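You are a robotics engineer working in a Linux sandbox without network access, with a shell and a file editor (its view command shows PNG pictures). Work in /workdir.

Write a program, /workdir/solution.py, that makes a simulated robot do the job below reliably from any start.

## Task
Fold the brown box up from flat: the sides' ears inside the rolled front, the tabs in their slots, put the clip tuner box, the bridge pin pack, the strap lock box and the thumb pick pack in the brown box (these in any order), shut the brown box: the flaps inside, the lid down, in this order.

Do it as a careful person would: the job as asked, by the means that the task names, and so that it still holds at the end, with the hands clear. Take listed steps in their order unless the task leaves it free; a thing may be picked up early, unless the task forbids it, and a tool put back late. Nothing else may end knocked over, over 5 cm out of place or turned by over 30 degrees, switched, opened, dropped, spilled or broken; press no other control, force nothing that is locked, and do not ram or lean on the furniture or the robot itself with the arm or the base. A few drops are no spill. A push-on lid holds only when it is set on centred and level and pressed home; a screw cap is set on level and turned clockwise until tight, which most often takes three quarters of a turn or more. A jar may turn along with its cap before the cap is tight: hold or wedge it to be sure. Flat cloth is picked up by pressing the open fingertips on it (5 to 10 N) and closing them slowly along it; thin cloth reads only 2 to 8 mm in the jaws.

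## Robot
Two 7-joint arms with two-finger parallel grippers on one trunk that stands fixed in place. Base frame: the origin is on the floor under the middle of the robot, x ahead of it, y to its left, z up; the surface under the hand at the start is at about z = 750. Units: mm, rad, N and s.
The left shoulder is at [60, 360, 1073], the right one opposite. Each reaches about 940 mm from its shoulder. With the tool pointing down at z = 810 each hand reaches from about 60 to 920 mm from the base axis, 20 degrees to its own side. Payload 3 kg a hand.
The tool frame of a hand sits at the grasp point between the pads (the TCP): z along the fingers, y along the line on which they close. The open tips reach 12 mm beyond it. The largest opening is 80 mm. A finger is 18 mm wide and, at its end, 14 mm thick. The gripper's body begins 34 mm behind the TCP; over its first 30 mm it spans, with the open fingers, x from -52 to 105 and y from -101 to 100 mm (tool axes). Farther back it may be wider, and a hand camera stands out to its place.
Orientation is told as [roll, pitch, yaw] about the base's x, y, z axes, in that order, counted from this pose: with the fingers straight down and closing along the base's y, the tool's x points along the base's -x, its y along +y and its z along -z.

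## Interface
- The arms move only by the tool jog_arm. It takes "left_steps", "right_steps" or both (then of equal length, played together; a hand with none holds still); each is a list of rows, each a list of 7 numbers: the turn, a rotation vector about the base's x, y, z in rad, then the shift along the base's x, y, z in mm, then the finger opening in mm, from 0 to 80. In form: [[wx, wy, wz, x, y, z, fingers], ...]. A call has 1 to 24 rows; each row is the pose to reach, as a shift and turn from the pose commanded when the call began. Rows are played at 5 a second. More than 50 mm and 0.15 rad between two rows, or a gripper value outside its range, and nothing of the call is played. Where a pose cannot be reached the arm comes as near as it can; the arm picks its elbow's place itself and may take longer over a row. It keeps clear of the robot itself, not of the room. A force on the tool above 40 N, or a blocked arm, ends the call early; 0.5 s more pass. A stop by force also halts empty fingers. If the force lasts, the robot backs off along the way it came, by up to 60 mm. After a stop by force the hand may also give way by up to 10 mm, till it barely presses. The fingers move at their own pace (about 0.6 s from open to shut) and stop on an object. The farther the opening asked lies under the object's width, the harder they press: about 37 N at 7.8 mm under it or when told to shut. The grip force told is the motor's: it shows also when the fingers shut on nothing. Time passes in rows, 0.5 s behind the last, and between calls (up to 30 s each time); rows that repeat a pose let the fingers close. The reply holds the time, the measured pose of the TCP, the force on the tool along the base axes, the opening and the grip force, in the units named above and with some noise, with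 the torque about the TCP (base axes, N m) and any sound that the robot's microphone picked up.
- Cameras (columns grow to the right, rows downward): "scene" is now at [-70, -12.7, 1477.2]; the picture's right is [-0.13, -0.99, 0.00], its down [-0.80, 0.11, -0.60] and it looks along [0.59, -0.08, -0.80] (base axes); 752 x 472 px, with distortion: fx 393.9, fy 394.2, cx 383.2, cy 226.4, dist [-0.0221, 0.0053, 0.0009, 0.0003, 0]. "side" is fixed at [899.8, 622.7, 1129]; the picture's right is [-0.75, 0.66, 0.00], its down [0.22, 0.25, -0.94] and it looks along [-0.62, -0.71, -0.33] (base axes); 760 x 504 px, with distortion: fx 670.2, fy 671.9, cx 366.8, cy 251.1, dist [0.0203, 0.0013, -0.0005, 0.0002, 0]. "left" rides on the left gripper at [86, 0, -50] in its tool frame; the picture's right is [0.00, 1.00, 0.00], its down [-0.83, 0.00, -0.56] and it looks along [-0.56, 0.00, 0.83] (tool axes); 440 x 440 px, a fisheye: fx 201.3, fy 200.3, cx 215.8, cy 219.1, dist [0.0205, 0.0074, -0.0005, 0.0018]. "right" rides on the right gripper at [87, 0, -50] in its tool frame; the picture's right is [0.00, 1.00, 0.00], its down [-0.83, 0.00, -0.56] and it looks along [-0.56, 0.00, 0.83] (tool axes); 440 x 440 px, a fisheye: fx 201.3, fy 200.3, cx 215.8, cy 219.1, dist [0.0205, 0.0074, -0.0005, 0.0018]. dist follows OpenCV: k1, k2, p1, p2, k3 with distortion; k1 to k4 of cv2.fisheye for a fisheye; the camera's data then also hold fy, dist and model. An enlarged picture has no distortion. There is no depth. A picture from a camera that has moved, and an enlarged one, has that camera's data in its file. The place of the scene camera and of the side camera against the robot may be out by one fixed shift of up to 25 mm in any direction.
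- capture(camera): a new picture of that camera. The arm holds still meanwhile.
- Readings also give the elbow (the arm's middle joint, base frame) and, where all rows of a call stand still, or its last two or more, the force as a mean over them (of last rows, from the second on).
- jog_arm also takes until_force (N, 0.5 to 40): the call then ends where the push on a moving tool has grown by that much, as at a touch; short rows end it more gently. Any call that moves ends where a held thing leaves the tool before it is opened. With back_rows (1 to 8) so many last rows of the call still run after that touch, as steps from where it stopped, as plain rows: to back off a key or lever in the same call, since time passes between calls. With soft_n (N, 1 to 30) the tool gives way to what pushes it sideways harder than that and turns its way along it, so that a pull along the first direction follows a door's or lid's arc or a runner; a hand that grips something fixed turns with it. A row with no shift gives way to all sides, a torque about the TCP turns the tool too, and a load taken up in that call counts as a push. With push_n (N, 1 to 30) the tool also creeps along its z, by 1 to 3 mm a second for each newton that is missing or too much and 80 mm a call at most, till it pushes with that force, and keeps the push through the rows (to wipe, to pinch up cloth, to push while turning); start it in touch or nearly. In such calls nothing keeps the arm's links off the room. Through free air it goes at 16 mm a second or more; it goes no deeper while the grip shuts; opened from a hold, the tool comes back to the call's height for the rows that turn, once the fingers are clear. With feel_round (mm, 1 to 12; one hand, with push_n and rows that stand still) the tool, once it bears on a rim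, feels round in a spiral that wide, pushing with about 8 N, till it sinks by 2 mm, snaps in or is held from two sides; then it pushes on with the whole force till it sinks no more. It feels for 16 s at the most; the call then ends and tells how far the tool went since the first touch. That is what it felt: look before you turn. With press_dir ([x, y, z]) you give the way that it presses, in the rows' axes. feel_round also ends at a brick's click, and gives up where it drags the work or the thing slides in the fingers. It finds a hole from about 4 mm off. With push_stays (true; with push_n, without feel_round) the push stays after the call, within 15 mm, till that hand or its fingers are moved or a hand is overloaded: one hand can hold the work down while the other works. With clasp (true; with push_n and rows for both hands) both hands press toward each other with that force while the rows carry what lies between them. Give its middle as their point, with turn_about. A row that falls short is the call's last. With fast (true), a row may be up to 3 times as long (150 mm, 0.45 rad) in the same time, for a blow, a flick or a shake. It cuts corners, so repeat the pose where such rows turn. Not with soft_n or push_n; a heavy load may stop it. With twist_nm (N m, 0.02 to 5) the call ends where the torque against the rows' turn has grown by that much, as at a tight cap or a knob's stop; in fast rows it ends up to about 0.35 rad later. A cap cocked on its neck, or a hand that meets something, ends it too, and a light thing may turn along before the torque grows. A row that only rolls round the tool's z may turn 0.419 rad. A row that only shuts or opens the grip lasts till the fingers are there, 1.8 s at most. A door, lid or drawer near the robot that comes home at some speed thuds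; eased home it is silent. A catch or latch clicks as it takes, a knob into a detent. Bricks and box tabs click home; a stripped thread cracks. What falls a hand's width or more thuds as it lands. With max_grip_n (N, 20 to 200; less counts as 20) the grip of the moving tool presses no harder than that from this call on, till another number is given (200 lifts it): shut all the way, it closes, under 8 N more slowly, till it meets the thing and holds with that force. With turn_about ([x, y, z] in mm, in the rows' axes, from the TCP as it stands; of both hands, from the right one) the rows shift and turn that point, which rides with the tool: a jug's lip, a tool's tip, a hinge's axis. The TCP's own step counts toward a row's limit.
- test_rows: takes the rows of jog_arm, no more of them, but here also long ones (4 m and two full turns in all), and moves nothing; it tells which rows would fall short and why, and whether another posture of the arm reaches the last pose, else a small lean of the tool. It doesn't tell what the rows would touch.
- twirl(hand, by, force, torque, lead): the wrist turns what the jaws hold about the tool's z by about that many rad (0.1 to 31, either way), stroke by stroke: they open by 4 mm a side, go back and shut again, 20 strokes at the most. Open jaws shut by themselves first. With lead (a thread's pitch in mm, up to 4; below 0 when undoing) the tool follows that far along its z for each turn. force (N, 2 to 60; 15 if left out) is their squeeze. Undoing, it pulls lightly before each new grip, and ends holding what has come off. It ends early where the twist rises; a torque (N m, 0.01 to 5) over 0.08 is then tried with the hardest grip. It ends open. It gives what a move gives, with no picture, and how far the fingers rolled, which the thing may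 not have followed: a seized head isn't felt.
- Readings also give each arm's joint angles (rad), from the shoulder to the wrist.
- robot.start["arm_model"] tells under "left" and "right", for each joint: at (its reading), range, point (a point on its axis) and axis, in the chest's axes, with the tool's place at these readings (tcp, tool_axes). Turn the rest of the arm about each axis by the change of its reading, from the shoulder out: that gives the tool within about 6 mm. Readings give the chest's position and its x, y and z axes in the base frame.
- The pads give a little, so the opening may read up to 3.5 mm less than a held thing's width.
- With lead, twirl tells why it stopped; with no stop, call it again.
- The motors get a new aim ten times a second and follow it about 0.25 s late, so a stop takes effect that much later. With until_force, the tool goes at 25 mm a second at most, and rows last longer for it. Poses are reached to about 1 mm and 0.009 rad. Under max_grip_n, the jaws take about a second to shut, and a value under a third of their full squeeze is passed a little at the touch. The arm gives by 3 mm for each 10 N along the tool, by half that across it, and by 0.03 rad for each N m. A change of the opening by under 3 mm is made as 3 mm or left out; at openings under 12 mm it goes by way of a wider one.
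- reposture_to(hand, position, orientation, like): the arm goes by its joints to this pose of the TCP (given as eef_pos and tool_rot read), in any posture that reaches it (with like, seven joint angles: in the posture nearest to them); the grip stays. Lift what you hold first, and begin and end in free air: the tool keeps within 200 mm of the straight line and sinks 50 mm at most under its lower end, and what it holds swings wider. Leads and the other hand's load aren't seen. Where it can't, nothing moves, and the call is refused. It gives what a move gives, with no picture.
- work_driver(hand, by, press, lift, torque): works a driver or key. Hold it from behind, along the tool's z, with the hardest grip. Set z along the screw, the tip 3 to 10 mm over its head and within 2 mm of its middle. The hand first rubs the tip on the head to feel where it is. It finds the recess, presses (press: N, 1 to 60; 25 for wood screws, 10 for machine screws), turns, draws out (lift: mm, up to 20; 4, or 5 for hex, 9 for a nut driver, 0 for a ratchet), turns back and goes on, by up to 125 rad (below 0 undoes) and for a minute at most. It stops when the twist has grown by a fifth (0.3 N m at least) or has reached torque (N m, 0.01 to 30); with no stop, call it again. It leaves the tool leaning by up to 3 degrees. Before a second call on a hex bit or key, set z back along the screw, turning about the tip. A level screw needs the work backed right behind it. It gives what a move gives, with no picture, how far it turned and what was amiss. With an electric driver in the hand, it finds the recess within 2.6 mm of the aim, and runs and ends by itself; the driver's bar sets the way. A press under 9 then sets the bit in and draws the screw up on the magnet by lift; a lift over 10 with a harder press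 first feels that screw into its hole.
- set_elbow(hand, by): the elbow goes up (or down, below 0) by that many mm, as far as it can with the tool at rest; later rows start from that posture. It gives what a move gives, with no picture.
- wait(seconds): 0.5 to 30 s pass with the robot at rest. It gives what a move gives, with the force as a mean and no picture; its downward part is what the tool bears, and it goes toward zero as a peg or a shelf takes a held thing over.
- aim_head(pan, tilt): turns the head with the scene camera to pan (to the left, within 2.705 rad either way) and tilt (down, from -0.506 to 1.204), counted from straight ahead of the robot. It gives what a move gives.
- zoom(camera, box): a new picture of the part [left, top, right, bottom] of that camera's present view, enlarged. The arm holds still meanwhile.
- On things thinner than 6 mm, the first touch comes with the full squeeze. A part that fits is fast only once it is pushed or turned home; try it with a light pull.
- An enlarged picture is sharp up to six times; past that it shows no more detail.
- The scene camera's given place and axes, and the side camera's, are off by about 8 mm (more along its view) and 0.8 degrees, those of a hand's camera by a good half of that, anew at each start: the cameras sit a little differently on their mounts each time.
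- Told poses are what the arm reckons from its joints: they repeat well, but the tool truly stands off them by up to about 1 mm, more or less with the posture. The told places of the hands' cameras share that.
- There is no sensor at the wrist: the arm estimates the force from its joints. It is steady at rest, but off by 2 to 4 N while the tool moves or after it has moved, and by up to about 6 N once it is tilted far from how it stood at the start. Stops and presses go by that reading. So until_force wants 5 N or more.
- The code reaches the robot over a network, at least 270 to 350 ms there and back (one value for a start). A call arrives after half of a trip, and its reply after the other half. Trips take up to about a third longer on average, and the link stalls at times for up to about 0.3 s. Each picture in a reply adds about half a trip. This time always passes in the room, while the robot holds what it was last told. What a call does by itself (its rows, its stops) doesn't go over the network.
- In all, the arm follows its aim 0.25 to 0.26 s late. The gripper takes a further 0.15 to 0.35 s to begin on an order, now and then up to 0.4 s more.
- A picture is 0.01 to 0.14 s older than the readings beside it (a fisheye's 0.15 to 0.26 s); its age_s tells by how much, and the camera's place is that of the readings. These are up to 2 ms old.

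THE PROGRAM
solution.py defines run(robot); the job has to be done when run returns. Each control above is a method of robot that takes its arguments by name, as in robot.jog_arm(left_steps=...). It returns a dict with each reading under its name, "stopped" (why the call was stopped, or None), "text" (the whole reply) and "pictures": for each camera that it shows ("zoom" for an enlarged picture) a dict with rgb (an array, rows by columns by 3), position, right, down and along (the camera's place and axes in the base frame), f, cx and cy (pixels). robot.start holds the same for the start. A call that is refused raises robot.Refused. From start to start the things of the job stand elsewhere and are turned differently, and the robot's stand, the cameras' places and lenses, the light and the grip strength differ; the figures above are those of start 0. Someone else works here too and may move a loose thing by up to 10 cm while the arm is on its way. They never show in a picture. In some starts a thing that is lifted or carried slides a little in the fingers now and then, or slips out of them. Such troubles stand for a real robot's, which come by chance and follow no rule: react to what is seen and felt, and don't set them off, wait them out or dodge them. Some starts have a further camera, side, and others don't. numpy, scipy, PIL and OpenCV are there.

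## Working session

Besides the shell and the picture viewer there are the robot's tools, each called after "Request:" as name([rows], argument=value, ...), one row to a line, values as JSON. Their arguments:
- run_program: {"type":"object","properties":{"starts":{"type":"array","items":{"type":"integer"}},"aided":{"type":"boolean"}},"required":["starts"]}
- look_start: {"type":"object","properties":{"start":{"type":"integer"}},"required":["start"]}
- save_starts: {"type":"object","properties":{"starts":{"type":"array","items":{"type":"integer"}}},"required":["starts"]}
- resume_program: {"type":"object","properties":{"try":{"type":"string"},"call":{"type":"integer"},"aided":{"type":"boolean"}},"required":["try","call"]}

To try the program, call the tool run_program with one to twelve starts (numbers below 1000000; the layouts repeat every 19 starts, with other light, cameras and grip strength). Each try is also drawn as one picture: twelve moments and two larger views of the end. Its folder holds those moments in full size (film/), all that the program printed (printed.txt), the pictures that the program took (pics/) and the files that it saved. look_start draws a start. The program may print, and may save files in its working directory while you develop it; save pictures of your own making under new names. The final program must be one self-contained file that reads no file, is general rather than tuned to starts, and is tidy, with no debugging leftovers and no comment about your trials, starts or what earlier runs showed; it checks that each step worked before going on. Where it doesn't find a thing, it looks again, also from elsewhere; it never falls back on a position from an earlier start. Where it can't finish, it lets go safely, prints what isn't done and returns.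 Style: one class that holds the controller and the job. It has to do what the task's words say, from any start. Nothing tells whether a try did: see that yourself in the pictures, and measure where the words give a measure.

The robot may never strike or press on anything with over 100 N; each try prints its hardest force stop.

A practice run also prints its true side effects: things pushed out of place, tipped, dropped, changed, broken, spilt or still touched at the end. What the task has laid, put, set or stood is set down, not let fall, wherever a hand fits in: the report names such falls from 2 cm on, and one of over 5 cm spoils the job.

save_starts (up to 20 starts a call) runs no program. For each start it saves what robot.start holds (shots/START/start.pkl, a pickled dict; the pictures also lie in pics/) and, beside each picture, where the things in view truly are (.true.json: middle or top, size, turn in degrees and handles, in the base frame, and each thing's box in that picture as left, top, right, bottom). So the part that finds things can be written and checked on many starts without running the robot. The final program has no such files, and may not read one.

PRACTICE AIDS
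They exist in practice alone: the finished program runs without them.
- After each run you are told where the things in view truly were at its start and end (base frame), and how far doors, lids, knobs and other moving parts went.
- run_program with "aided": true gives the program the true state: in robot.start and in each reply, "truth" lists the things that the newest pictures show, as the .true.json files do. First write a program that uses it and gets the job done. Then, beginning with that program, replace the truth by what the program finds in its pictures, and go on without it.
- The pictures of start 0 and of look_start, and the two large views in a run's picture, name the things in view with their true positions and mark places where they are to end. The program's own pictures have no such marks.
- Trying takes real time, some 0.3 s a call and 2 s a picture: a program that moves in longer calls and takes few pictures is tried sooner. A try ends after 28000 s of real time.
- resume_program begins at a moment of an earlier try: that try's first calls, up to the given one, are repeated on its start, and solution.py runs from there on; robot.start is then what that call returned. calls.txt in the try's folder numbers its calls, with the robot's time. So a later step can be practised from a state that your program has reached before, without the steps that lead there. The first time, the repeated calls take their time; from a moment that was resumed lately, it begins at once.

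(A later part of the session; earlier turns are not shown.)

Request:
run_program(starts=[177,178,179,180,181,182,184,185,186,187,188,189], aided=true)

```text
start 177: the program ran to its end; ended at 710 s after 336 calls; force stops 0; side effects: none; picture: runs/110_start177/film.png
truly, at the start (base frame, mm): brown box middle [448.0, -22.0, 751.0], turned 26.0 degrees; clip tuner box middle [370.0, -266.0, 759.0], turned -83.0 degrees; brown box inside top [447.0, -20.0, 753.0], turned 26.0 degrees; bridge pin pack middle [451.0, 413.0, 758.0], turned -79.0 degrees; strap lock box middle [536.0, -333.0, 759.0], turned -94.0 degrees; thumb pick pack middle [565.0, 379.0, 758.0], turned 85.0 degrees; brown box right lid wing middle [423.0, 223.0, 751.0], turned to 0.0 degrees (shut 90.0, open 0.0); brown box right back ear middle [482.0, 124.0, 751.0], turned to 0.0 degrees (shut 90.0, open 0.0); microfibre cloth middle [737.0, -252.0, 753.0], its own corners [[602.0, -140.0, 753.0], [623.0, -378.0, 754.0], [864.0, -359.0, 753.0], [843.0, -121.0, 753.0]], 100% lying open; cross screwdriver middle [645.0, 270.0, 765.0], turned -97.0 degrees; brown box inner wall middle [523.0, -178.0, 751.0], turned to 0.0 degrees (shut 90.0, open 0.0); brown box lid middle [349.0, 184.0, 751.0], turned to -0.0 degrees (shut 90.0, open 0.0); brown box wall top middle [511.0, -153.0, 751.0], turned to -0.0 degrees (shut 90.0, open 0.0); brown box back wall middle [397.0, 84.0, 751.0], turned to -0.0 degrees (shut 90.0, open 0.0); brown box right front ear middle [584.0, -87.0, 751.0], turned to -0.0 degrees (shut 90.0, open 0.0); brown box lid flap middle [303.0, 280.0, 751.0], turned to 0.0 degrees (shut 90.0, open 0.0)
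truly, at the end (base frame, mm): brown box middle [463.0, -39.0, 751.0], turned 0.0 degrees; clip tuner box middle [439.0, -71.0, 762.0], turned 179.0 degrees; brown box inside top [463.0, -38.0, 753.0], turned 0.0 degrees; bridge pin pack middle [498.0, -67.0, 761.0], turned -92.0 degrees; strap lock box middle [489.0, 1.0, 762.0], turned 180.0 degrees; thumb pick pack middle [429.0, -2.0, 761.0], turned 89.0 degrees; brown box wall top middle [463.0, -128.0, 802.0], turned to 88.7 degrees (shut 90.0, open 0.0); brown box right front ear middle [503.0, -128.0, 777.0], turned to 89.6 degrees (shut 90.0, open 0.0); brown box front wall middle [463.0, -131.0, 777.0], turned to 89.4 degrees (shut 90.0, open 0.0); brown box inner wall middle [463.0, -124.0, 777.0], turned to 90.5 degrees (shut 90.0, open 0.0); brown box lid flap middle [463.0, -120.0, 776.0], turned to 87.1 degrees (shut 90.0, open 0.0); brown box left front ear middle [423.0, -128.0, 777.0], turned to 89.6 degrees (shut 90.0, open 0.0); brown box lid middle [463.0, -33.0, 799.0], turned to 92.9 degrees (shut 90.0, open 0.0); cross screwdriver middle [645.0, 270.0, 765.0], turned -97.0 degrees; brown box right side middle [532.0, -39.0, 777.0], turned to 89.5 degrees (shut 90.0, open 0.0); brown box right lid wing middle [528.0, -36.0, 779.0], turned to 89.7 degrees (shut 90.0, open 0.0)
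truly, parts that move: brown box right lid wing turns from 90 (shut) to 0 (open) degrees: 0 at the start, -0.1 to 168.6 on the way, 89.7 at the end; brown box right back ear turns from 90 (shut) to 0 (open) degrees: 0 at the start, -35.3 to 91 on the way, 90.3 at the end; brown box inner wall turns from 90 (shut) to 0 (open) degrees: 0 at the start, 0 to 109.6 on the way, 90.5 at the end; brown box lid turns from 90 (shut) to 0 (open) degrees: -0 at the start, -3.5 to 92.9 on the way, 92.9 at the end; brown box wall top turns from 90 (shut) to 0 (open) degrees: -0 at the start, -0.1 to 98 on the way, 88.7 at the end; brown box back wall turns from 90 (shut) to 0 (open) degrees: -0 at the start, -0 to 90.5 on the way, 88.9 at the end; brown box right front ear turns from 90 (shut) to 0 (open) degrees: -0 at the start, -35.4 to 90.1 on the way, 89.6 at the end; brown box lid flap turns from 90 (shut) to 0 (open) degrees: 0 at the start, 0 to 119.3 on the way, 87.1 at the end

start 178: the program ran to its end; ended at 853 s after 418 calls; force stops 2, the hardest at 51 N; side effects: none; picture: runs/110_start178/film.png
truly, at the start (base frame, mm): brown box middle [380.0, -32.0, 751.0], turned 13.0 degrees; clip tuner box middle [329.0, -283.0, 759.0], turned -60.0 degrees; brown box inside top [380.0, -30.0, 753.0], turned 13.0 degrees; bridge pin pack middle [331.0, 388.0, 758.0], turned 23.0 degrees; strap lock box middle [520.0, -325.0, 759.0], turned -98.0 degrees; thumb pick pack middle [502.0, 308.0, 758.0], turned -118.0 degrees; brown box inner wall middle [419.0, -201.0, 751.0], turned to 0.0 degrees (shut 90.0, open 0.0); brown box wall top middle [412.0, -173.0, 751.0], turned to -0.0 degrees (shut 90.0, open 0.0); brown box right front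 ear middle [498.0, -125.0, 751.0], turned to -0.0 degrees (shut 90.0, open 0.0); brown box front wall middle [406.0, -146.0, 751.0], turned to -0.0 degrees (shut 90.0, open 0.0); cross screwdriver middle [595.0, 270.0, 765.0], turned -97.0 degrees; largest hex key middle [677.0, 280.0, 765.0], turned to -0.0 degrees (shut 0.0, open 180.0); second hex key middle [683.0, 286.0, 765.0], turned to -0.0 degrees (shut 0.0, open 180.0); third hex key middle [687.0, 291.0, 765.0], turned to -0.0 degrees (shut 0.0, open 180.0); smallest hex key middle [691.0, 297.0, 765.0], turned to -0.0 degrees (shut 0.0, open 180.0); folding hex key set middle [685.0, 280.0, 761.0], turned -78.0 degrees
truly, at the end (base frame, mm): brown box middle [434.0, -43.0, 751.0], turned -1.0 degrees; clip tuner box middle [413.0, -76.0, 762.0], turned 179.0 degrees; brown box inside top [434.0, -42.0, 753.0], turned -1.0 degrees; bridge pin pack middle [468.0, -70.0, 761.0], turned 90.0 degrees; strap lock box middle [458.0, -2.0, 762.0], turned 179.0 degrees; thumb pick pack middle [398.0, -7.0, 761.0], turned -90.0 degrees; brown box wall top middle [433.0, -132.0, 802.0], turned to 88.0 degrees (shut 90.0, open 0.0); brown box right front ear middle [473.0, -132.0, 777.0], turned to 89.6 degrees (shut 90.0, open 0.0); brown box front wall middle [433.0, -135.0, 777.0], turned to 89.4 degrees (shut 90.0, open 0.0); brown box inner wall middle [433.0, -128.0, 777.0], turned to 91.2 degrees (shut 90.0, open 0.0); brown box lid flap middle [433.0, -124.0, 774.0], turned to 85.5 degrees (shut 90.0, open 0.0); brown box left front ear middle [393.0, -131.0, 777.0], turned to 89.6 degrees (shut 90.0, open 0.0); cross screwdriver middle [595.0, 270.0, 765.0], turned -97.0 degrees; rusty stripped screw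 middle [609.0, 419.0, 753.0], turned 39.0 degrees; brown box lid middle [434.0, -37.0, 798.0], turned to 94.3 degrees (shut 90.0, open 0.0); brown box right side middle [503.0, -44.0, 777.0], turned to 89.7 degrees (shut 90.0, open 0.0)
truly, parts that move: brown box inner wall turns from 90 (shut) to 0 (open) degrees: 0 at the start, 0 to 102.7 on the way, 91.2 at the end; brown box wall top turns from 90 (shut) to 0 (open) degrees: -0 at the start, -0.1 to 98 on the way, 88 at the end; brown box right front ear turns from 90 (shut) to 0 (open) degrees: -0 at the start, -59.8 to 90 on the way, 89.6 at the end; brown box front wall turns from 90 (shut) to 0 (open) degrees: -0 at the start, -0.1 to 90.5 on the way, 89.4 at the end; largest hex key turns from 0 (shut) to 180 (open) degrees: -0 at the start, -0 to -0 on the way, -0 at the end; second hex key turns from 0 (shut) to 180 (open) degrees: -0 at the start, -0 to -0 on the way, -0 at the end; third hex key turns from 0 (shut) to 180 (open) degrees: -0 at the start, -0 to -0 on the way, -0 at the end; smallest hex key turns from 0 (shut) to 180 (open) degrees: -0 at the start, -0 to -0 on the way, -0 at the end
Not done: shutting the box (could not press the lid down).

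start 179: the program ran to its end; ended at 770 s after 375 calls; force stops 1, the hardest at 52 N; side effects: none; picture: runs/110_start179/film.png
truly, at the start (base frame, mm): brown box middle [485.0, -165.0, 751.0], turned 6.0 degrees; clip tuner box middle [469.0, -442.0, 759.0], turned -82.0 degrees; brown box inside top [485.0, -164.0, 753.0], turned 6.0 degrees; bridge pin pack middle [438.0, 317.0, 758.0], turned 7.0 degrees; strap lock box middle [546.0, -430.0, 759.0], turned -75.0 degrees; thumb pick pack middle [619.0, 248.0, 758.0], turned -78.0 degrees; brown box inner wall middle [504.0, -337.0, 751.0], turned to 0.0 degrees (shut 90.0, open 0.0); brown box wall top middle [501.0, -310.0, 751.0], turned to -0.0 degrees (shut 90.0, open 0.0); brown box front wall middle [498.0, -281.0, 751.0], turned to -0.0 degrees (shut 90.0, open 0.0); brown box right front ear middle [591.0, -272.0, 751.0], turned to -0.0 degrees (shut 90.0, open 0.0); brown box right lid wing middle [543.0, 74.0, 751.0], turned to 0.0 degrees (shut 90.0, open 0.0); brown box left front ear middle [405.0, -292.0, 751.0], turned to -0.0 degrees (shut 90.0, open 0.0); brown box lid middle [460.0, 62.0, 751.0], turned to 0.0 degrees (shut 90.0, open 0.0); brown box lid flap middle [448.0, 168.0, 751.0], turned to 0.0 degrees (shut 90.0, open 0.0); brown box right side middle [579.0, -155.0, 751.0], turned to -0.0 degrees (shut 90.0, open 0.0); cross screwdriver middle [695.0, 170.0, 765.0], turned -97.0 degrees
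truly, at the end (base frame, mm): brown box middle [461.0, -110.0, 751.0], turned -1.0 degrees; clip tuner box middle [439.0, -141.0, 762.0], turned 178.0 degrees; brown box inside top [461.0, -109.0, 753.0], turned -1.0 degrees; bridge pin pack middle [497.0, -137.0, 761.0], turned 88.0 degrees; strap lock box middle [486.0, -68.0, 762.0], turned 178.0 degrees; thumb pick pack middle [428.0, -71.0, 761.0], turned -91.0 degrees; brown box wall top middle [459.0, -199.0, 802.0], turned to 87.9 degrees (shut 90.0, open 0.0); brown box right front ear middle [499.0, -199.0, 777.0], turned to 89.6 degrees (shut 90.0, open 0.0); brown box front wall middle [459.0, -202.0, 777.0], turned to 89.4 degrees (shut 90.0, open 0.0); brown box inner wall middle [459.0, -195.0, 777.0], turned to 91.3 degrees (shut 90.0, open 0.0); brown box lid flap middle [459.0, -190.0, 774.0], turned to 85.3 degrees (shut 90.0, open 0.0); brown box left front ear middle [419.0, -198.0, 777.0], turned to 89.6 degrees (shut 90.0, open 0.0); brown box lid middle [461.0, -103.0, 798.0], turned to 94.5 degrees (shut 90.0, open 0.0); brown box right side middle [530.0, -112.0, 777.0], turned to 89.8 degrees (shut 90.0, open 0.0); brown box right lid wing middle [526.0, -107.0, 778.0], turned to 89.9 degrees (shut 90.0, open 0.0); brown box left lid wing middle [398.0, -105.0, 779.0], turned to 95.0 degrees (shut 90.0, open 0.0)
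truly, parts that move: brown box inner wall turns from 90 (shut) to 0 (open) degrees: 0 at the start, 0 to 108.6 on the way, 91.3 at the end; brown box wall top turns from 90 (shut) to 0 (open) degrees: -0 at the start, -0.1 to 97.4 on the way, 87.9 at the end; brown box front wall turns from 90 (shut) to 0 (open) degrees: -0 at the start, -0.1 to 90.5 on the way, 89.4 at the end; brown box right front ear turns from 90 (shut) to 0 (open) degrees: -0 at the start, -55.4 to 90 on the way, 89.6 at the end; brown box right lid wing turns from 90 (shut) to 0 (open) degrees: 0 at the start, -0.1 to 171.6 on the way, 89.9 at the end; brown box left front ear turns from 90 (shut) to 0 (open) degrees: -0 at the start, -68.3 to 156.4 on the way, 89.6 at the end; brown box lid turns from 90 (shut) to 0 (open) degrees: 0 at the start, -2.1 to 94.5 on the way, 94.5 at the end; brown box lid flap turns from 90 (shut) to 0 (open) degrees: 0 at the start, 0 to 114 on the way, 85.3 at the end

start 180: the program ran to its end; ended at 632 s after 315 calls; force stops 0; side effects: none; picture: runs/110_start180/film.png
truly, at the start (base frame, mm): brown box middle [602.0, -53.0, 751.0], turned -11.0 degrees; clip tuner box middle [562.0, -379.0, 759.0], turned -51.0 degrees; brown box inside top [602.0, -51.0, 753.0], turned -11.0 degrees; bridge pin pack middle [575.0, 362.0, 758.0], turned -77.0 degrees; strap lock box middle [705.0, -387.0, 759.0], turned 65.0 degrees; thumb pick pack middle [694.0, 354.0, 758.0], turned -164.0 degrees; brown box left lid wing middle [562.0, 190.0, 751.0], turned to 0.0 degrees (shut 90.0, open 0.0); brown box lid flap middle [664.0, 276.0, 751.0], turned to 0.0 degrees (shut 90.0, open 0.0); brown box lid middle [644.0, 171.0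, 751.0], turned to 0.0 degrees (shut 90.0, open 0.0); brown box left front ear middle [488.0, -151.0, 751.0], turned to -0.0 degrees (shut 90.0, open 0.0); brown box inner wall middle [570.0, -223.0, 751.0], turned to 0.0 degrees (shut 90.0, open 0.0); brown box wall top middle [575.0, -196.0, 751.0], turned to -0.0 degrees (shut 90.0, open 0.0); brown box front wall middle [580.0, -168.0, 751.0], turned to -0.0 degrees (shut 90.0, open 0.0); brown box left back ear middle [531.0, 79.0, 751.0], turned to 0.0 degrees (shut 90.0, open 0.0); brown box right lid wing middle [728.0, 159.0, 751.0], turned to 0.0 degrees (shut 90.0, open 0.0); brown box back wall middle [624.0, 62.0, 751.0], turned to -0.0 degrees (shut 90.0, open 0.0)
truly, at the end (base frame, mm): brown box middle [567.0, -64.0, 751.0], turned -1.0 degrees; clip tuner box middle [545.0, -97.0, 762.0], turned 179.0 degrees; brown box inside top [567.0, -62.0, 753.0], turned -1.0 degrees; bridge pin pack middle [605.0, -91.0, 761.0], turned -90.0 degrees; strap lock box middle [593.0, -23.0, 762.0], turned 0.0 degrees; thumb pick pack middle [540.0, -27.0, 761.0], turned -91.0 degrees; brown box wall top middle [566.0, -152.0, 802.0], turned to 87.3 degrees (shut 90.0, open 0.0); brown box right front ear middle [606.0, -153.0, 777.0], turned to 89.6 degrees (shut 90.0, open 0.0); brown box front wall middle [566.0, -156.0, 777.0], turned to 89.4 degrees (shut 90.0, open 0.0); brown box inner wall middle [566.0, -149.0, 777.0], turned to 91.9 degrees (shut 90.0, open 0.0); brown box lid flap middle [566.0, -144.0, 775.0], turned to 86.0 degrees (shut 90.0, open 0.0); brown box left front ear middle [526.0, -152.0, 777.0], turned to 89.6 degrees (shut 90.0, open 0.0); brown box lid middle [567.0, -57.0, 799.0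], turned to 93.8 degrees (shut 90.0, open 0.0); brown box right side middle [636.0, -65.0, 777.0], turned to 89.6 degrees (shut 90.0, open 0.0); brown box right lid wing middle [631.0, -61.0, 779.0], turned to 90.0 degrees (shut 90.0, open 0.0); brown box left lid wing middle [504.0, -59.0, 779.0], turned to 95.1 degrees (shut 90.0, open 0.0)
truly, parts that move: brown box left lid wing turns from 90 (shut) to 0 (open) degrees: 0 at the start, -0.1 to 172 on the way, 95.1 at the end; brown box lid flap turns from 90 (shut) to 0 (open) degrees: 0 at the start, 0 to 117.9 on the way, 86 at the end; brown box lid turns from 90 (shut) to 0 (open) degrees: 0 at the start, -3.8 to 93.8 on the way, 93.8 at the end; brown box left front ear turns from 90 (shut) to 0 (open) degrees: -0 at the start, -68.9 to 153.7 on the way, 89.6 at the end; brown box inner wall turns from 90 (shut) to 0 (open) degrees: 0 at the start, 0 to 109.3 on the way, 91.9 at the end; brown box wall top turns from 90 (shut) to 0 (open) degrees: -0 at the start, -0 to 97.9 on the way, 87.3 at the end; brown box front wall turns from 90 (shut) to 0 (open) degrees: -0 at the start, -0.1 to 90.5 on the way, 89.4 at the end; brown box left back ear turns from 90 (shut) to 0 (open) degrees: 0 at the start, -68.9 to 171.9 on the way, 93.1 at the end

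start 181: the program ran to its end; ended at 818 s after 388 calls; force stops 0; side effects: none; picture: runs/110_start181/film.png
truly, at the start (base frame, mm): brown box middle [371.0, -71.0, 751.0], turned 18.0 degrees; clip tuner box middle [270.0, -312.0, 759.0], turned -87.0 degrees; brown box inside top [370.0, -70.0, 753.0], turned 18.0 degrees; bridge pin pack middle [370.0, 397.0, 758.0], turned -150.0 degrees; strap lock box middle [412.0, -322.0, 759.0], turned -11.0 degrees; thumb pick pack middle [420.0, 295.0, 758.0], turned -64.0 degrees; largest hex key middle [627.0, 280.0, 765.0], turned to -0.0 degrees (shut 0.0, open 180.0); second hex key middle [633.0, 286.0, 765.0], turned to -0.0 degrees (shut 0.0, open 180.0); third hex key middle [637.0, 292.0, 765.0], turned to -0.0 degrees (shut 0.0, open 180.0); smallest hex key middle [641.0, 297.0, 765.0], turned to -0.0 degrees (shut 0.0, open 180.0); cross screwdriver middle [545.0, 270.0, 765.0], turned -97.0 degrees; folding hex key set middle [635.0, 280.0, 761.0], turned -78.0 degrees; felt polishing block middle [630.0, 120.0, 763.0], turned -18.0 degrees; brown box inner wall middle [424.0, -236.0, 751.0], turned to 0.0 degrees (shut 90.0, open 0.0); brown box wall top middle [416.0, -209.0, 751.0], turned to -0.0 degrees (shut 90.0, open 0.0); brown box right front ear middle [497.0, -154.0, 751.0], turned to -0.0 degrees (shut 90.0, open 0.0)
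truly, at the end (base frame, mm): brown box middle [411.0, -49.0, 751.0], turned 0.0 degrees; clip tuner box middle [386.0, -80.0, 762.0], turned 179.0 degrees; brown box inside top [411.0, -47.0, 753.0], turned 0.0 degrees; bridge pin pack middle [445.0, -76.0, 761.0], turned -93.0 degrees; strap lock box middle [434.0, -6.0, 762.0], turned 0.0 degrees; thumb pick pack middle [375.0, -10.0, 761.0], turned -91.0 degrees; brown box wall top middle [411.0, -138.0, 802.0], turned to 89.2 degrees (shut 90.0, open 0.0); brown box right front ear middle [451.0, -138.0, 777.0], turned to 89.6 degrees (shut 90.0, open 0.0); brown box front wall middle [411.0, -141.0, 777.0], turned to 89.4 degrees (shut 90.0, open 0.0); brown box inner wall middle [411.0, -134.0, 777.0], turned to 90.0 degrees (shut 90.0, open 0.0); brown box lid flap middle [411.0, -129.0, 775.0], turned to 85.5 degrees (shut 90.0, open 0.0); brown box left front ear middle [371.0, -137.0, 777.0], turned to 89.6 degrees (shut 90.0, open 0.0); cross screwdriver middle [545.0, 270.0, 765.0], turned -97.0 degrees; brown box lid middle [411.0, -42.0, 798.0], turned to 94.3 degrees (shut 90.0, open 0.0); brown box right side middle [480.0, -49.0, 777.0], turned to 89.9 degrees (shut 90.0, open 0.0); brown box right lid wing middle [476.0, -45.0, 779.0], turned to 89.7 degrees (shut 90.0, open 0.0)
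truly, parts that move: largest hex key turns from 0 (shut) to 180 (open) degrees: -0 at the start, -0 to -0 on the way, -0 at the end; second hex key turns from 0 (shut) to 180 (open) degrees: -0 at the start, -0 to -0 on the way, -0 at the end; third hex key turns from 0 (shut) to 180 (open) degrees: -0 at the start, -0 to -0 on the way, -0 at the end; smallest hex key turns from 0 (shut) to 180 (open) degrees: -0 at the start, -0 to -0 on the way, -0 at the end; brown box inner wall turns from 90 (shut) to 0 (open) degrees: 0 at the start, 0 to 101.6 on the way, 90 at the end; brown box wall top turns from 90 (shut) to 0 (open) degrees: -0 at the start, -0.1 to 97.9 on the way, 89.2 at the end; brown box right front ear turns from 90 (shut) to 0 (open) degrees: -0 at the start, -60.6 to 90 on the way, 89.6 at the end; brown box right lid wing turns from 90 (shut) to 0 (open) degrees: 0 at the start, 0 to 172 on the way, 89.7 at the end

start 182: the program ran to its end; ended at 873 s after 436 calls; force stops 0; side effects: none; picture: runs/110_start182/film.png
truly, at the start (base frame, mm): brown box middle [483.0, -132.0, 751.0], turned -11.0 degrees; clip tuner box middle [414.0, -395.0, 759.0], turned -79.0 degrees; brown box inside top [483.0, -130.0, 753.0], turned -11.0 degrees; bridge pin pack middle [387.0, 321.0, 758.0], turned -129.0 degrees; strap lock box middle [546.0, -351.0, 759.0], turned -97.0 degrees; thumb pick pack middle [489.0, 282.0, 758.0], turned -132.0 degrees; brown box right front ear middle [553.0, -265.0, 751.0], turned to 0.0 degrees (shut 90.0, open 0.0); brown box right lid wing middle [609.0, 80.0, 751.0], turned to -0.0 degrees (shut 90.0, open 0.0); brown box front wall middle [461.0, -247.0, 751.0], turned to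 -0.0 degrees (shut 90.0, open 0.0); brown box wall top middle [455.0, -274.0, 751.0], turned to -0.0 degrees (shut 90.0, open 0.0); brown box inner wall middle [450.0, -302.0, 751.0], turned to -0.0 degrees (shut 90.0, open 0.0); brown box right side middle [575.0, -150.0, 751.0], turned to 0.0 degrees (shut 90.0, open 0.0); cross screwdriver middle [645.0, 220.0, 765.0], turned -97.0 degrees; brown box lid middle [526.0, 92.0, 751.0], turned to -0.0 degrees (shut 90.0, open 0.0); felt polishing block middle [730.0, 70.0, 763.0], turned -18.0 degrees; brown box lid flap middle [546.0, 197.0, 751.0], turned to 0.0 degrees (shut 90.0, open 0.0)
truly, at the end (base frame, mm): brown box middle [462.0, -124.0, 751.0], turned -1.0 degrees; clip tuner box middle [435.0, -155.0, 762.0], turned 179.0 degrees; brown box inside top [462.0, -122.0, 753.0], turned -1.0 degrees; bridge pin pack middle [496.0, -151.0, 761.0], turned -90.0 degrees; strap lock box middle [488.0, -83.0, 762.0], turned 179.0 degrees; thumb pick pack middle [431.0, -88.0, 761.0], turned -90.0 degrees; brown box wall top middle [461.0, -212.0, 802.0], turned to 87.7 degrees (shut 90.0, open 0.0); brown box right front ear middle [501.0, -213.0, 777.0], turned to 89.6 degrees (shut 90.0, open 0.0); brown box front wall middle [461.0, -216.0, 777.0], turned to 89.4 degrees (shut 90.0, open 0.0); brown box inner wall middle [461.0, -209.0, 777.0], turned to 91.5 degrees (shut 90.0, open 0.0); brown box lid flap middle [461.0, -204.0, 775.0], turned to 86.0 degrees (shut 90.0, open 0.0); brown box left front ear middle [421.0, -212.0, 777.0], turned to 89.6 degrees (shut 90.0, open 0.0); cross screwdriver middle [645.0, 220.0, 765.0], turned -97.0 degrees; brown box lid middle [462.0, -117.0, 799.0], turned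 to 93.8 degrees (shut 90.0, open 0.0); brown box right side middle [531.0, -125.0, 777.0], turned to 89.6 degrees (shut 90.0, open 0.0); brown box right lid wing middle [526.0, -121.0, 779.0], turned to 89.8 degrees (shut 90.0, open 0.0)
truly, parts that move: brown box right front ear turns from 90 (shut) to 0 (open) degrees: 0 at the start, -35.7 to 90 on the way, 89.6 at the end; brown box right lid wing turns from 90 (shut) to 0 (open) degrees: -0 at the start, -0.1 to 170.5 on the way, 89.8 at the end; brown box front wall turns from 90 (shut) to 0 (open) degrees: -0 at the start, -0.1 to 90.5 on the way, 89.4 at the end; brown box wall top turns from 90 (shut) to 0 (open) degrees: -0 at the start, -0.1 to 97.9 on the way, 87.7 at the end; brown box inner wall turns from 90 (shut) to 0 (open) degrees: -0 at the start, -0.1 to 109 on the way, 91.5 at the end; brown box right side turns from 90 (shut) to 0 (open) degrees: 0 at the start, 0 to 149 on the way, 89.6 at the end; brown box lid turns from 90 (shut) to 0 (open) degrees: -0 at the start, -3.1 to 93.8 on the way, 93.8 at the end; brown box lid flap turns from 90 (shut) to 0 (open) degrees: 0 at the start, 0 to 118.8 on the way, 86 at the end
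Trouble while trying to clear the way: the strap lock box is not between the fingers

start 184: the program ran to its end; ended at 843 s after 417 calls; force stops 0; side effects: none; picture: runs/110_start184/film.png
truly, at the start (base frame, mm): brown box middle [484.0, -3.0, 751.0], turned -16.0 degrees; clip tuner box middle [422.0, -279.0, 759.0], turned -117.0 degrees; brown box inside top [484.0, -1.0, 753.0], turned -16.0 degrees; bridge pin pack middle [376.0, 395.0, 758.0], turned -102.0 degrees; strap lock box middle [545.0, -337.0, 759.0], turned -34.0 degrees; thumb pick pack middle [379.0, 243.0, 758.0], turned -132.0 degrees; cross screwdriver middle [645.0, 270.0, 765.0], turned -97.0 degrees; brown box lid flap middle [577.0, 319.0, 751.0], turned to 0.0 degrees (shut 90.0, open 0.0); brown box lid middle [547.0, 216.0, 751.0], turned to 0.0 degrees (shut 90.0, open 0.0); brown box right front ear middle [541.0, -142.0, 751.0], turned to 0.0 degrees (shut 90.0, open 0.0); brown box right lid wing middle [629.0, 196.0, 751.0], turned to -0.0 degrees (shut 90.0, open 0.0); brown box left lid wing middle [467.0, 243.0, 751.0], turned to 0.0 degrees (shut 90.0, open 0.0); brown box wall top middle [443.0, -143.0, 751.0], turned to -0.0 degrees (shut 90.0, open 0.0); brown box front wall middle [451.0, -115.0, 751.0], turned to -0.0 degrees (shut 90.0, open 0.0); brown box inner wall middle [435.0, -169.0, 751.0], turned to -0.0 degrees (shut 90.0, open 0.0); largest hex key middle [727.0, 280.0, 765.0], turned to -0.0 degrees (shut 0.0, open 180.0)
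truly, at the end (base frame, mm): brown box middle [461.0, -116.0, 751.0], turned 0.0 degrees; clip tuner box middle [437.0, -149.0, 762.0], turned 179.0 degrees; brown box inside top [461.0, -115.0, 753.0], turned 0.0 degrees; bridge pin pack middle [497.0, -145.0, 761.0], turned -90.0 degrees; strap lock box middle [484.0, -75.0, 762.0], turned -2.0 degrees; thumb pick pack middle [426.0, -81.0, 761.0], turned -89.0 degrees; brown box wall top middle [460.0, -205.0, 802.0], turned to 87.8 degrees (shut 90.0, open 0.0); brown box right front ear middle [500.0, -205.0, 777.0], turned to 89.6 degrees (shut 90.0, open 0.0); brown box front wall middle [460.0, -208.0, 777.0], turned to 89.4 degrees (shut 90.0, open 0.0); brown box inner wall middle [460.0, -201.0, 777.0], turned to 91.4 degrees (shut 90.0, open 0.0); brown box lid flap middle [460.0, -197.0, 777.0], turned to 86.4 degrees (shut 90.0, open 0.0); brown box left front ear middle [420.0, -204.0, 777.0], turned to 89.6 degrees (shut 90.0, open 0.0); cross screwdriver middle [645.0, 270.0, 765.0], turned -97.0 degrees; brown box lid middle [461.0, -109.0, 799.0], turned to 93.4 degrees (shut 90.0, open 0.0); brown box right side middle [530.0, -117.0, 777.0], turned to 89.8 degrees (shut 90.0, open 0.0); brown box right lid wing middle [525.0, -113.0, 780.0], turned to 89.9 degrees (shut 90.0, open 0.0)
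truly, parts that move: brown box lid flap turns from 90 (shut) to 0 (open) degrees: 0 at the start, 0 to 110.1 on the way, 86.4 at the end; brown box lid turns from 90 (shut) to 0 (open) degrees: 0 at the start, -2.3 to 93.4 on the way, 93.4 at the end; brown box right front ear turns from 90 (shut) to 0 (open) degrees: 0 at the start, -34.2 to 90.1 on the way, 89.6 at the end; brown box right lid wing turns from 90 (shut) to 0 (open) degrees: -0 at the start, -0.1 to 171.3 on the way, 89.9 at the end; brown box left lid wing turns from 90 (shut) to 0 (open) degrees: 0 at the start, -0.1 to 172 on the way, 94.8 at the end; brown box wall top turns from 90 (shut) to 0 (open) degrees: -0 at the start, -0.1 to 98.2 on the way, 87.8 at the end; brown box front wall turns from 90 (shut) to 0 (open) degrees: -0 at the start, -0.1 to 90.5 on the way, 89.4 at the end; brown box inner wall turns from 90 (shut) to 0 (open) degrees: -0 at the start, -0 to 108.1 on the way, 91.4 at the end
Trouble while trying to clear the way: a finger came down on something

start 185: the program ran to its end; ended at 800 s after 378 calls; force stops 1, the hardest at 40 N; side effects: none; picture: runs/110_start185/film.png
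truly, at the start (base frame, mm): brown box middle [407.0, -157.0, 751.0], turned 22.0 degrees; clip tuner box middle [381.0, -415.0, 759.0], turned -102.0 degrees; brown box inside top [407.0, -155.0, 753.0], turned 22.0 degrees; bridge pin pack middle [408.0, 244.0, 758.0], turned -83.0 degrees; strap lock box middle [507.0, -412.0, 759.0], turned -11.0 degrees; thumb pick pack middle [488.0, 210.0, 758.0], turned -82.0 degrees; largest hex key middle [677.0, 180.0, 765.0], turned to -0.0 degrees (shut 0.0, open 180.0); second hex key middle [683.0, 186.0, 765.0], turned to -0.0 degrees (shut 0.0, open 180.0); third hex key middle [687.0, 191.0, 765.0], turned to -0.0 degrees (shut 0.0, open 180.0); smallest hex key middle [691.0, 197.0, 765.0], turned to -0.0 degrees (shut 0.0, open 180.0); folding hex key set middle [685.0, 180.0, 761.0], turned -78.0 degrees; cross screwdriver middle [595.0, 170.0, 765.0], turned -97.0 degrees; felt polishing block middle [680.0, 20.0, 763.0], turned -18.0 degrees; brown box inner wall middle [473.0, -317.0, 751.0], turned to 0.0 degrees (shut 90.0, open 0.0); brown box wall top middle [462.0, -291.0, 751.0], turned to -0.0 degrees (shut 90.0, open 0.0); brown box front wall middle [451.0, -265.0, 751.0], turned to -0.0 degrees (shut 90.0, open 0.0)
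truly, at the end (base frame, mm): brown box middle [440.0, -93.0, 751.0], turned -2.0 degrees; clip tuner box middle [413.0, -125.0, 762.0], turned 178.0 degrees; brown box inside top [440.0, -91.0, 753.0], turned -2.0 degrees; bridge pin pack middle [475.0, -122.0, 761.0], turned -91.0 degrees; strap lock box middle [465.0, -54.0, 762.0], turned -2.0 degrees; thumb pick pack middle [411.0, -56.0, 761.0], turned -88.0 degrees; brown box wall top middle [437.0, -182.0, 802.0], turned to 88.0 degrees (shut 90.0, open 0.0); brown box right front ear middle [477.0, -183.0, 777.0], turned to 89.6 degrees (shut 90.0, open 0.0); brown box front wall middle [437.0, -185.0, 777.0], turned to 89.4 degrees (shut 90.0, open 0.0); brown box inner wall middle [437.0, -178.0, 777.0], turned to 91.2 degrees (shut 90.0, open 0.0); brown box lid flap middle [438.0, -173.0, 775.0], turned to 85.9 degrees (shut 90.0, open 0.0); brown box left front ear middle [397.0, -180.0, 777.0], turned to 89.6 degrees (shut 90.0, open 0.0); rusty stripped screw middle [609.0, 319.0, 753.0], turned 39.0 degrees; brown box lid middle [440.0, -87.0, 798.0], turned to 93.9 degrees (shut 90.0, open 0.0); cross screwdriver middle [595.0, 170.0, 765.0], turned -97.0 degrees; brown box right side middle [509.0, -95.0, 777.0], turned to 89.9 degrees (shut 90.0, open 0.0)
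truly, parts that move: largest hex key turns from 0 (shut) to 180 (open) degrees: -0 at the start, -0 to -0 on the way, -0 at the end; second hex key turns from 0 (shut) to 180 (open) degrees: -0 at the start, -0 to -0 on the way, -0 at the end; third hex key turns from 0 (shut) to 180 (open) degrees: -0 at the start, -0 to -0 on the way, -0 at the end; smallest hex key turns from 0 (shut) to 180 (open) degrees: -0 at the start, -0 to -0 on the way, -0 at the end; brown box inner wall turns from 90 (shut) to 0 (open) degrees: 0 at the start, 0 to 105.5 on the way, 91.2 at the end; brown box wall top turns from 90 (shut) to 0 (open) degrees: -0 at the start, -0.1 to 98.2 on the way, 88 at the end; brown box front wall turns from 90 (shut) to 0 (open) degrees: -0 at the start, -0.1 to 90.5 on the way, 89.4 at the end; brown box right lid wing turns from 90 (shut) to 0 (open) degrees: 0 at the start, -0.1 to 171.3 on the way, 89.9 at the end
Trouble while trying to fold the front: stopped in row 6 (left hand): the force on the tool passed its limit at 40 N (the readings are from after the stop); the commanded pose is now the measured one

start 186: the program ran to its end; ended at 710 s after 349 calls; force stops 1, the hardest at 40 N; side effects: none; picture: runs/110_start186/film.png
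truly, at the start (base frame, mm): brown box middle [527.0, -47.0, 751.0], turned 13.0 degrees; clip tuner box middle [432.0, -263.0, 759.0], turned -83.0 degrees; brown box inside top [527.0, -46.0, 753.0], turned 13.0 degrees; bridge pin pack middle [434.0, 388.0, 758.0], turned 17.0 degrees; strap lock box middle [591.0, -343.0, 759.0], turned -127.0 degrees; thumb pick pack middle [574.0, 342.0, 758.0], turned -75.0 degrees; brown box inner wall middle [566.0, -216.0, 751.0], turned to 0.0 degrees (shut 90.0, open 0.0); brown box wall top middle [560.0, -189.0, 751.0], turned to -0.0 degrees (shut 90.0, open 0.0); brown box front wall middle [553.0, -161.0, 751.0], turned to -0.0 degrees (shut 90.0, open 0.0); brown box left front ear middle [462.0, -183.0, 751.0], turned to -0.0 degrees (shut 90.0, open 0.0); brown box right front ear middle [645.0, -141.0, 751.0], turned to -0.0 degrees (shut 90.0, open 0.0); brown box right lid wing middle [558.0, 197.0, 751.0], turned to 0.0 degrees (shut 90.0, open 0.0); brown box lid middle [477.0, 175.0, 751.0], turned to 0.0 degrees (shut 90.0, open 0.0); brown box lid flap middle [453.0, 279.0, 751.0], turned to 0.0 degrees (shut 90.0, open 0.0); brown box back wall middle [501.0, 66.0, 751.0], turned to -0.0 degrees (shut 90.0, open 0.0); brown box left lid wing middle [394.0, 160.0, 751.0], turned to 0.0 degrees (shut 90.0, open 0.0)
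truly, at the end (base frame, mm): brown box middle [461.0, -66.0, 751.0], turned 0.0 degrees; clip tuner box middle [435.0, -98.0, 762.0], turned 179.0 degrees; brown box inside top [461.0, -64.0, 753.0], turned 0.0 degrees; bridge pin pack middle [497.0, -94.0, 761.0], turned 90.0 degrees; strap lock box middle [483.0, -25.0, 762.0], turned 179.0 degrees; thumb pick pack middle [431.0, -27.0, 761.0], turned -90.0 degrees; brown box wall top middle [461.0, -154.0, 802.0], turned to 86.9 degrees (shut 90.0, open 0.0); brown box right front ear middle [500.0, -154.0, 777.0], turned to 89.6 degrees (shut 90.0, open 0.0); brown box front wall middle [461.0, -158.0, 777.0], turned to 89.4 degrees (shut 90.0, open 0.0); brown box inner wall middle [461.0, -150.0, 777.0], turned to 92.2 degrees (shut 90.0, open 0.0); brown box lid flap middle [461.0, -146.0, 776.0], turned to 85.8 degrees (shut 90.0, open 0.0); brown box left front ear middle [421.0, -154.0, 777.0], turned to 89.6 degrees (shut 90.0, open 0.0); brown box lid middle [461.0, -59.0, 799.0], turned to 94.0 degrees (shut 90.0, open 0.0); brown box right side middle [530.0, -66.0, 777.0], turned to 89.9 degrees (shut 90.0, open 0.0); brown box right lid wing middle [526.0, -62.0, 779.0], turned to 89.9 degrees (shut 90.0, open 0.0); cross screwdriver middle [695.0, 270.0, 765.0], turned -97.0 degrees
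truly, parts that move: brown box inner wall turns from 90 (shut) to 0 (open) degrees: 0 at the start, 0 to 101.8 on the way, 92.2 at the end; brown box wall top turns from 90 (shut) to 0 (open) degrees: -0 at the start, -0.1 to 97.5 on the way, 86.9 at the end; brown box front wall turns from 90 (shut) to 0 (open) degrees: -0 at the start, -0.2 to 90.3 on the way, 89.4 at the end; brown box left front ear turns from 90 (shut) to 0 (open) degrees: -0 at the start, -68.6 to 154.4 on the way, 89.6 at the end; brown box right front ear turns from 90 (shut) to 0 (open) degrees: -0 at the start, -37.4 to 90.6 on the way, 89.6 at the end; brown box right lid wing turns from 90 (shut) to 0 (open) degrees: 0 at the start, -0.1 to 170 on the way, 89.9 at the end; brown box lid turns from 90 (shut) to 0 (open) degrees: 0 at the start, -2.9 to 94 on the way, 94 at the end; brown box lid flap turns from 90 (shut) to 0 (open) degrees: 0 at the start, -0.4 to 116.2 on the way, 85.8 at the end
Trouble while trying to fold the front: stopped in row 6 (left hand): the force on the tool passed its limit at 40 N (the readings are from after the stop); the commanded pose is now the measured one

start 187: the program ran to its end; ended at 254 s after 114 calls; force stops 4, the hardest at 66 N; side effects: none; picture: runs/110_start187/film.png
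truly, at the start (base frame, mm): brown box middle [571.0, -3.0, 751.0], turned -35.0 degrees; clip tuner box middle [318.0, -154.0, 759.0], turned -103.0 degrees; brown box inside top [572.0, -2.0, 753.0], turned -35.0 degrees; bridge pin pack middle [843.0, 287.0, 758.0], turned 110.0 degrees; strap lock box middle [451.0, -298.0, 759.0], turned -110.0 degrees; thumb pick pack middle [867.0, 168.0, 758.0], turned -116.0 degrees; brown box left back ear middle [561.0, 146.0, 751.0], turned to 0.0 degrees (shut 90.0, open 0.0); brown box left lid wing middle [636.0, 234.0, 751.0], turned to 0.0 degrees (shut 90.0, open 0.0); brown box left side middle [494.0, 51.0, 751.0], turned to -0.0 degrees (shut 90.0, open 0.0); brown box right front ear middle [580.0, -153.0, 751.0], turned to -0.0 degrees (shut 90.0, open 0.0); brown box back wall middle [638.0, 92.0, 751.0], turned to -0.0 degrees (shut 90.0, open 0.0); microfibre cloth middle [626.0, -345.0, 753.0], its own corners [[610.0, -171.0, 753.0], [456.0, -354.0, 754.0], [640.0, -511.0, 753.0], [793.0, -328.0, 753.0]], 100% lying open; brown box lid middle [703.0, 183.0, 751.0], turned to 0.0 degrees (shut 90.0, open 0.0); brown box inner wall middle [471.0, -145.0, 751.0], turned to 0.0 degrees (shut 90.0, open 0.0); brown box wall top middle [487.0, -122.0, 751.0], turned to -0.0 degrees (shut 90.0, open 0.0); brown box front wall middle [504.0, -99.0, 751.0], turned to -0.0 degrees (shut 90.0, open 0.0)
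truly, at the end (base frame, mm): brown box middle [436.0, -72.0, 752.0], turned -45.0 degrees; clip tuner box middle [532.0, -331.0, 764.0], turned -135.0 degrees; brown box inside top [437.0, -71.0, 753.0], turned -45.0 degrees; bridge pin pack middle [843.0, 287.0, 758.0], turned 110.0 degrees; strap lock box middle [581.0, -263.0, 764.0], turned -134.0 degrees; thumb pick pack middle [867.0, 168.0, 758.0], turned -116.0 degrees; brown box lid flap middle [672.0, 166.0, 752.0], turned to -0.0 degrees (shut 90.0, open 0.0); brown box right front ear middle [420.0, -222.0, 752.0], turned to 0.0 degrees (shut 90.0, open 0.0); brown box inner wall middle [314.0, -195.0, 752.0], turned to 0.1 degrees (shut 90.0, open 0.0); brown box wall top middle [334.0, -175.0, 752.0], turned to -0.0 degrees (shut 90.0, open 0.0); brown box front wall middle [354.0, -155.0, 752.0], turned to -0.0 degrees (shut 90.0, open 0.0); brown box right lid wing middle [659.0, 33.0, 752.0], turned to -0.0 degrees (shut 90.0, open 0.0); brown box lid middle [596.0, 90.0, 752.0], turned to 0.0 degrees (shut 90.0, open 0.0); brown box right side middle [503.0, -138.0, 752.0], turned to 0.0 degrees (shut 90.0, open 0.0); cross screwdriver middle [930.0, 89.0, 765.0], turned -142.0 degrees; brown box left lid wing middle [539.0, 152.0, 752.0], turned to 0.0 degrees (shut 90.0, open 0.0)
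truly, parts that move: brown box left back ear turns from 90 (shut) to 0 (open) degrees: 0 at the start, 0 to 0 on the way, 0 at the end; brown box left lid wing turns from 90 (shut) to 0 (open) degrees: 0 at the start, 0 to 0 on the way, 0 at the end; brown box left side turns from 90 (shut) to 0 (open) degrees: -0 at the start, -0 to -0 on the way, 0 at the end; brown box right front ear turns from 90 (shut) to 0 (open) degrees: -0 at the start, -0 to -0 on the way, 0 at the end; brown box back wall turns from 90 (shut) to 0 (open) degrees: -0 at the start, -0 to -0 on the way, 0 at the end; brown box lid turns from 90 (shut) to 0 (open) degrees: 0 at the start, 0 to 0 on the way, 0 at the end; brown box inner wall turns from 90 (shut) to 0 (open) degrees: 0 at the start, 0 to 0.1 on the way, 0.1 at the end; brown box wall top turns from 90 (shut) to 0 (open) degrees: -0 at the start, -0 to -0 on the way, -0 at the end
Trouble while trying to bring the blank to the bench's edge: stopped in row 4 (right hand): the force on the tool passed its limit at 56 N (the readings are from after the stop); the commanded pose is now the measured one
Trouble while trying to bring the blank to the bench's edge: stopped in row 4 (right hand): the force on the tool passed its limit at 66 N (the readings are from after the stop); the commanded pose is now the measured one
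Trouble while trying to bring the blank to the bench's edge: stopped in row 4 (right hand): the force on the tool passed its limit at 45 N (the readings are from after the stop); the commanded pose is now the measured one
Trouble while trying to bring the blank to the bench's edge: stopped in row 4 (right hand): the force on the tool passed its limit at 53 N (the readings are from after the stop); the commanded pose is now the measured one
Not done: folding the box up, packing the goods, shutting the box (could not bring the blank to the bench's edge).

start 188: the program ran to its end; ended at 835 s after 408 calls; force stops 2, the hardest at 40 N; side effects: marker was pushed out of place; picture: runs/110_start188/film.png
truly, at the start (base frame, mm): brown box middle [345.0, 21.0, 751.0], turned -21.0 degrees; clip tuner box middle [332.0, -248.0, 759.0], turned 35.0 degrees; brown box inside top [346.0, 23.0, 753.0], turned -21.0 degrees; bridge pin pack middle [295.0, 448.0, 758.0], turned -106.0 degrees; strap lock box middle [445.0, -291.0, 759.0], turned -102.0 degrees; thumb pick pack middle [387.0, 395.0, 758.0], turned -130.0 degrees; cross screwdriver middle [545.0, 320.0, 765.0], turned -97.0 degrees; largest hex key middle [627.0, 330.0, 765.0], turned to -0.0 degrees (shut 0.0, open 180.0); second hex key middle [633.0, 336.0, 765.0], turned to -0.0 degrees (shut 0.0, open 180.0); third hex key middle [638.0, 342.0, 765.0], turned to -0.0 degrees (shut 0.0, open 180.0); smallest hex key middle [641.0, 347.0, 765.0], turned to -0.0 degrees (shut 0.0, open 180.0); folding hex key set middle [635.0, 330.0, 761.0], turned -78.0 degrees; brown box lid flap middle [463.0, 335.0, 751.0], turned to 0.0 degrees (shut 90.0, open 0.0); rusty stripped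 screw middle [598.0, 452.0, 753.0], turned -49.0 degrees; rusty stripped screw middle [559.0, 469.0, 753.0], turned 39.0 degrees; brown box right lid wing middle [505.0, 208.0, 751.0], turned to -0.0 degrees (shut 90.0, open 0.0)
truly, at the end (base frame, mm): brown box middle [413.0, -58.0, 751.0], turned 0.0 degrees; clip tuner box middle [389.0, -91.0, 762.0], turned -2.0 degrees; brown box inside top [413.0, -57.0, 753.0], turned 0.0 degrees; bridge pin pack middle [451.0, -87.0, 761.0], turned -93.0 degrees; strap lock box middle [438.0, -17.0, 762.0], turned -180.0 degrees; thumb pick pack middle [384.0, -22.0, 761.0], turned -92.0 degrees; brown box wall top middle [413.0, -147.0, 802.0], turned to 87.4 degrees (shut 90.0, open 0.0); brown box right front ear middle [453.0, -147.0, 777.0], turned to 89.6 degrees (shut 90.0, open 0.0); brown box front wall middle [413.0, -150.0, 777.0], turned to 89.4 degrees (shut 90.0, open 0.0); brown box inner wall middle [413.0, -143.0, 777.0], turned to 91.8 degrees (shut 90.0, open 0.0); brown box lid flap middle [413.0, -139.0, 774.0], turned to 85.6 degrees (shut 90.0, open 0.0); cross screwdriver middle [545.0, 320.0, 765.0], turned -97.0 degrees; brown box left front ear middle [373.0, -146.0, 777.0], turned to 89.6 degrees (shut 90.0, open 0.0); brown box lid middle [413.0, -51.0, 798.0], turned to 94.2 degrees (shut 90.0, open 0.0); largest hex key middle [627.0, 330.0, 765.0], turned to -0.0 degrees (shut 0.0, open 180.0); brown box right side middle [482.0, -59.0, 777.0], turned to 89.7 degrees (shut 90.0, open 0.0)
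truly, parts that move: largest hex key turns from 0 (shut) to 180 (open) degrees: -0 at the start, -0 to -0 on the way, -0 at the end; second hex key turns from 0 (shut) to 180 (open) degrees: -0 at the start, -0 to -0 on the way, -0 at the end; third hex key turns from 0 (shut) to 180 (open) degrees: -0 at the start, -0 to -0 on the way, -0 at the end; smallest hex key turns from 0 (shut) to 180 (open) degrees: -0 at the start, -0 to -0 on the way, -0 at the end; brown box lid flap turns from 90 (shut) to 0 (open) degrees: 0 at the start, -0.3 to 117.7 on the way, 85.6 at the end; brown box right lid wing turns from 90 (shut) to 0 (open) degrees: -0 at the start, -0.1 to 172 on the way, 90.1 at the end; brown box right front ear turns from 90 (shut) to 0 (open) degrees: 0 at the start, -38.9 to 90.1 on the way, 89.6 at the end; brown box front wall turns from 90 (shut) to 0 (open) degrees: -0 at the start, -0.1 to 90.5 on the way, 89.4 at the end
Trouble while trying to fold the far wing: stopped in row 4 (right hand): the force on the tool passed its limit at 40 N (the readings are from after the stop); the commanded pose is now the measured one
Trouble while trying to pack the bridge pin pack: the bridge pin pack has moved

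start 189: the program ran to its end; ended at 776 s after 380 calls; force stops 0; side effects: none; picture: runs/110_start189/film.png
truly, at the start (base frame, mm): brown box middle [390.0, -227.0, 751.0], turned -6.0 degrees; clip tuner box middle [344.0, -484.0, 759.0], turned -90.0 degrees; brown box inside top [391.0, -225.0, 753.0], turned -6.0 degrees; bridge pin pack middle [355.0, 253.0, 758.0], turned -90.0 degrees; strap lock box middle [512.0, -483.0, 759.0], turned -106.0 degrees; thumb pick pack middle [509.0, 228.0, 758.0], turned -118.0 degrees; felt polishing block middle [680.0, -30.0, 763.0], turned -18.0 degrees; brown box inner wall middle [373.0, -399.0, 751.0], turned to 0.0 degrees (shut 90.0, open 0.0); brown box wall top middle [376.0, -371.0, 751.0], turned to -0.0 degrees (shut 90.0, open 0.0); brown box front wall middle [379.0, -343.0, 751.0], turned to -0.0 degrees (shut 90.0, open 0.0); felt oiling block middle [662.0, -120.0, 763.0], turned 18.0 degrees; cross screwdriver middle [595.0, 120.0, 765.0], turned -97.0 degrees; largest hex key middle [676.0, 131.0, 765.0], turned to -0.0 degrees (shut 0.0, open 180.0); brown box right lid wing middle [497.0, -4.0, 751.0], turned to 0.0 degrees (shut 90.0, open 0.0); second hex key middle [682.0, 136.0, 765.0], turned to -0.0 degrees (shut 0.0, open 180.0); brown box left front ear middle [285.0, -334.0, 751.0], turned to -0.0 degrees (shut 90.0, open 0.0)
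truly, at the end (base frame, mm): brown box middle [440.0, -98.0, 751.0], turned 0.0 degrees; clip tuner box middle [416.0, -129.0, 762.0], turned 179.0 degrees; brown box inside top [440.0, -96.0, 753.0], turned 0.0 degrees; bridge pin pack middle [477.0, -125.0, 761.0], turned -90.0 degrees; strap lock box middle [464.0, -56.0, 762.0], turned 180.0 degrees; thumb pick pack middle [409.0, -61.0, 761.0], turned -90.0 degrees; brown box wall top middle [439.0, -187.0, 802.0], turned to 88.3 degrees (shut 90.0, open 0.0); brown box right front ear middle [479.0, -187.0, 777.0], turned to 89.6 degrees (shut 90.0, open 0.0); brown box front wall middle [439.0, -190.0, 777.0], turned to 89.4 degrees (shut 90.0, open 0.0); brown box inner wall middle [439.0, -183.0, 777.0], turned to 90.8 degrees (shut 90.0, open 0.0); brown box lid flap middle [439.0, -178.0, 775.0], turned to 85.6 degrees (shut 90.0, open 0.0); brown box left front ear middle [399.0, -186.0, 777.0], turned to 89.6 degrees (shut 90.0, open 0.0); rusty stripped screw middle [609.0, 269.0, 753.0], turned 39.0 degrees; guitar pick middle [618.0, 336.0, 752.0], turned -60.0 degrees; brown box lid middle [440.0, -91.0, 799.0], turned to 94.2 degrees (shut 90.0, open 0.0); marker pen middle [584.0, -160.0, 759.0], turned -96.0 degrees
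truly, parts that move: brown box inner wall turns from 90 (shut) to 0 (open) degrees: 0 at the start, 0 to 109.3 on the way, 90.8 at the end; brown box wall top turns from 90 (shut) to 0 (open) degrees: -0 at the start, -0 to 98.1 on the way, 88.3 at the end; brown box front wall turns from 90 (shut) to 0 (open) degrees: -0 at the start, -0.1 to 90.5 on the way, 89.4 at the end; largest hex key turns from 0 (shut) to 180 (open) degrees: -0 at the start, -0 to -0 on the way, -0 at the end; brown box right lid wing turns from 90 (shut) to 0 (open) degrees: 0 at the start, -0.1 to 171.3 on the way, 89.9 at the end; second hex key turns from 0 (shut) to 180 (open) degrees: -0 at the start, -0 to -0 on the way, -0 at the end; brown box left front ear turns from 90 (shut) to 0 (open) degrees: -0 at the start, -70.8 to 155.7 on the way, 89.6 at the end; brown box lid turns from 90 (shut) to 0 (open) degrees: 0 at the start, -3.2 to 94.2 on the way, 94.2 at the end
```

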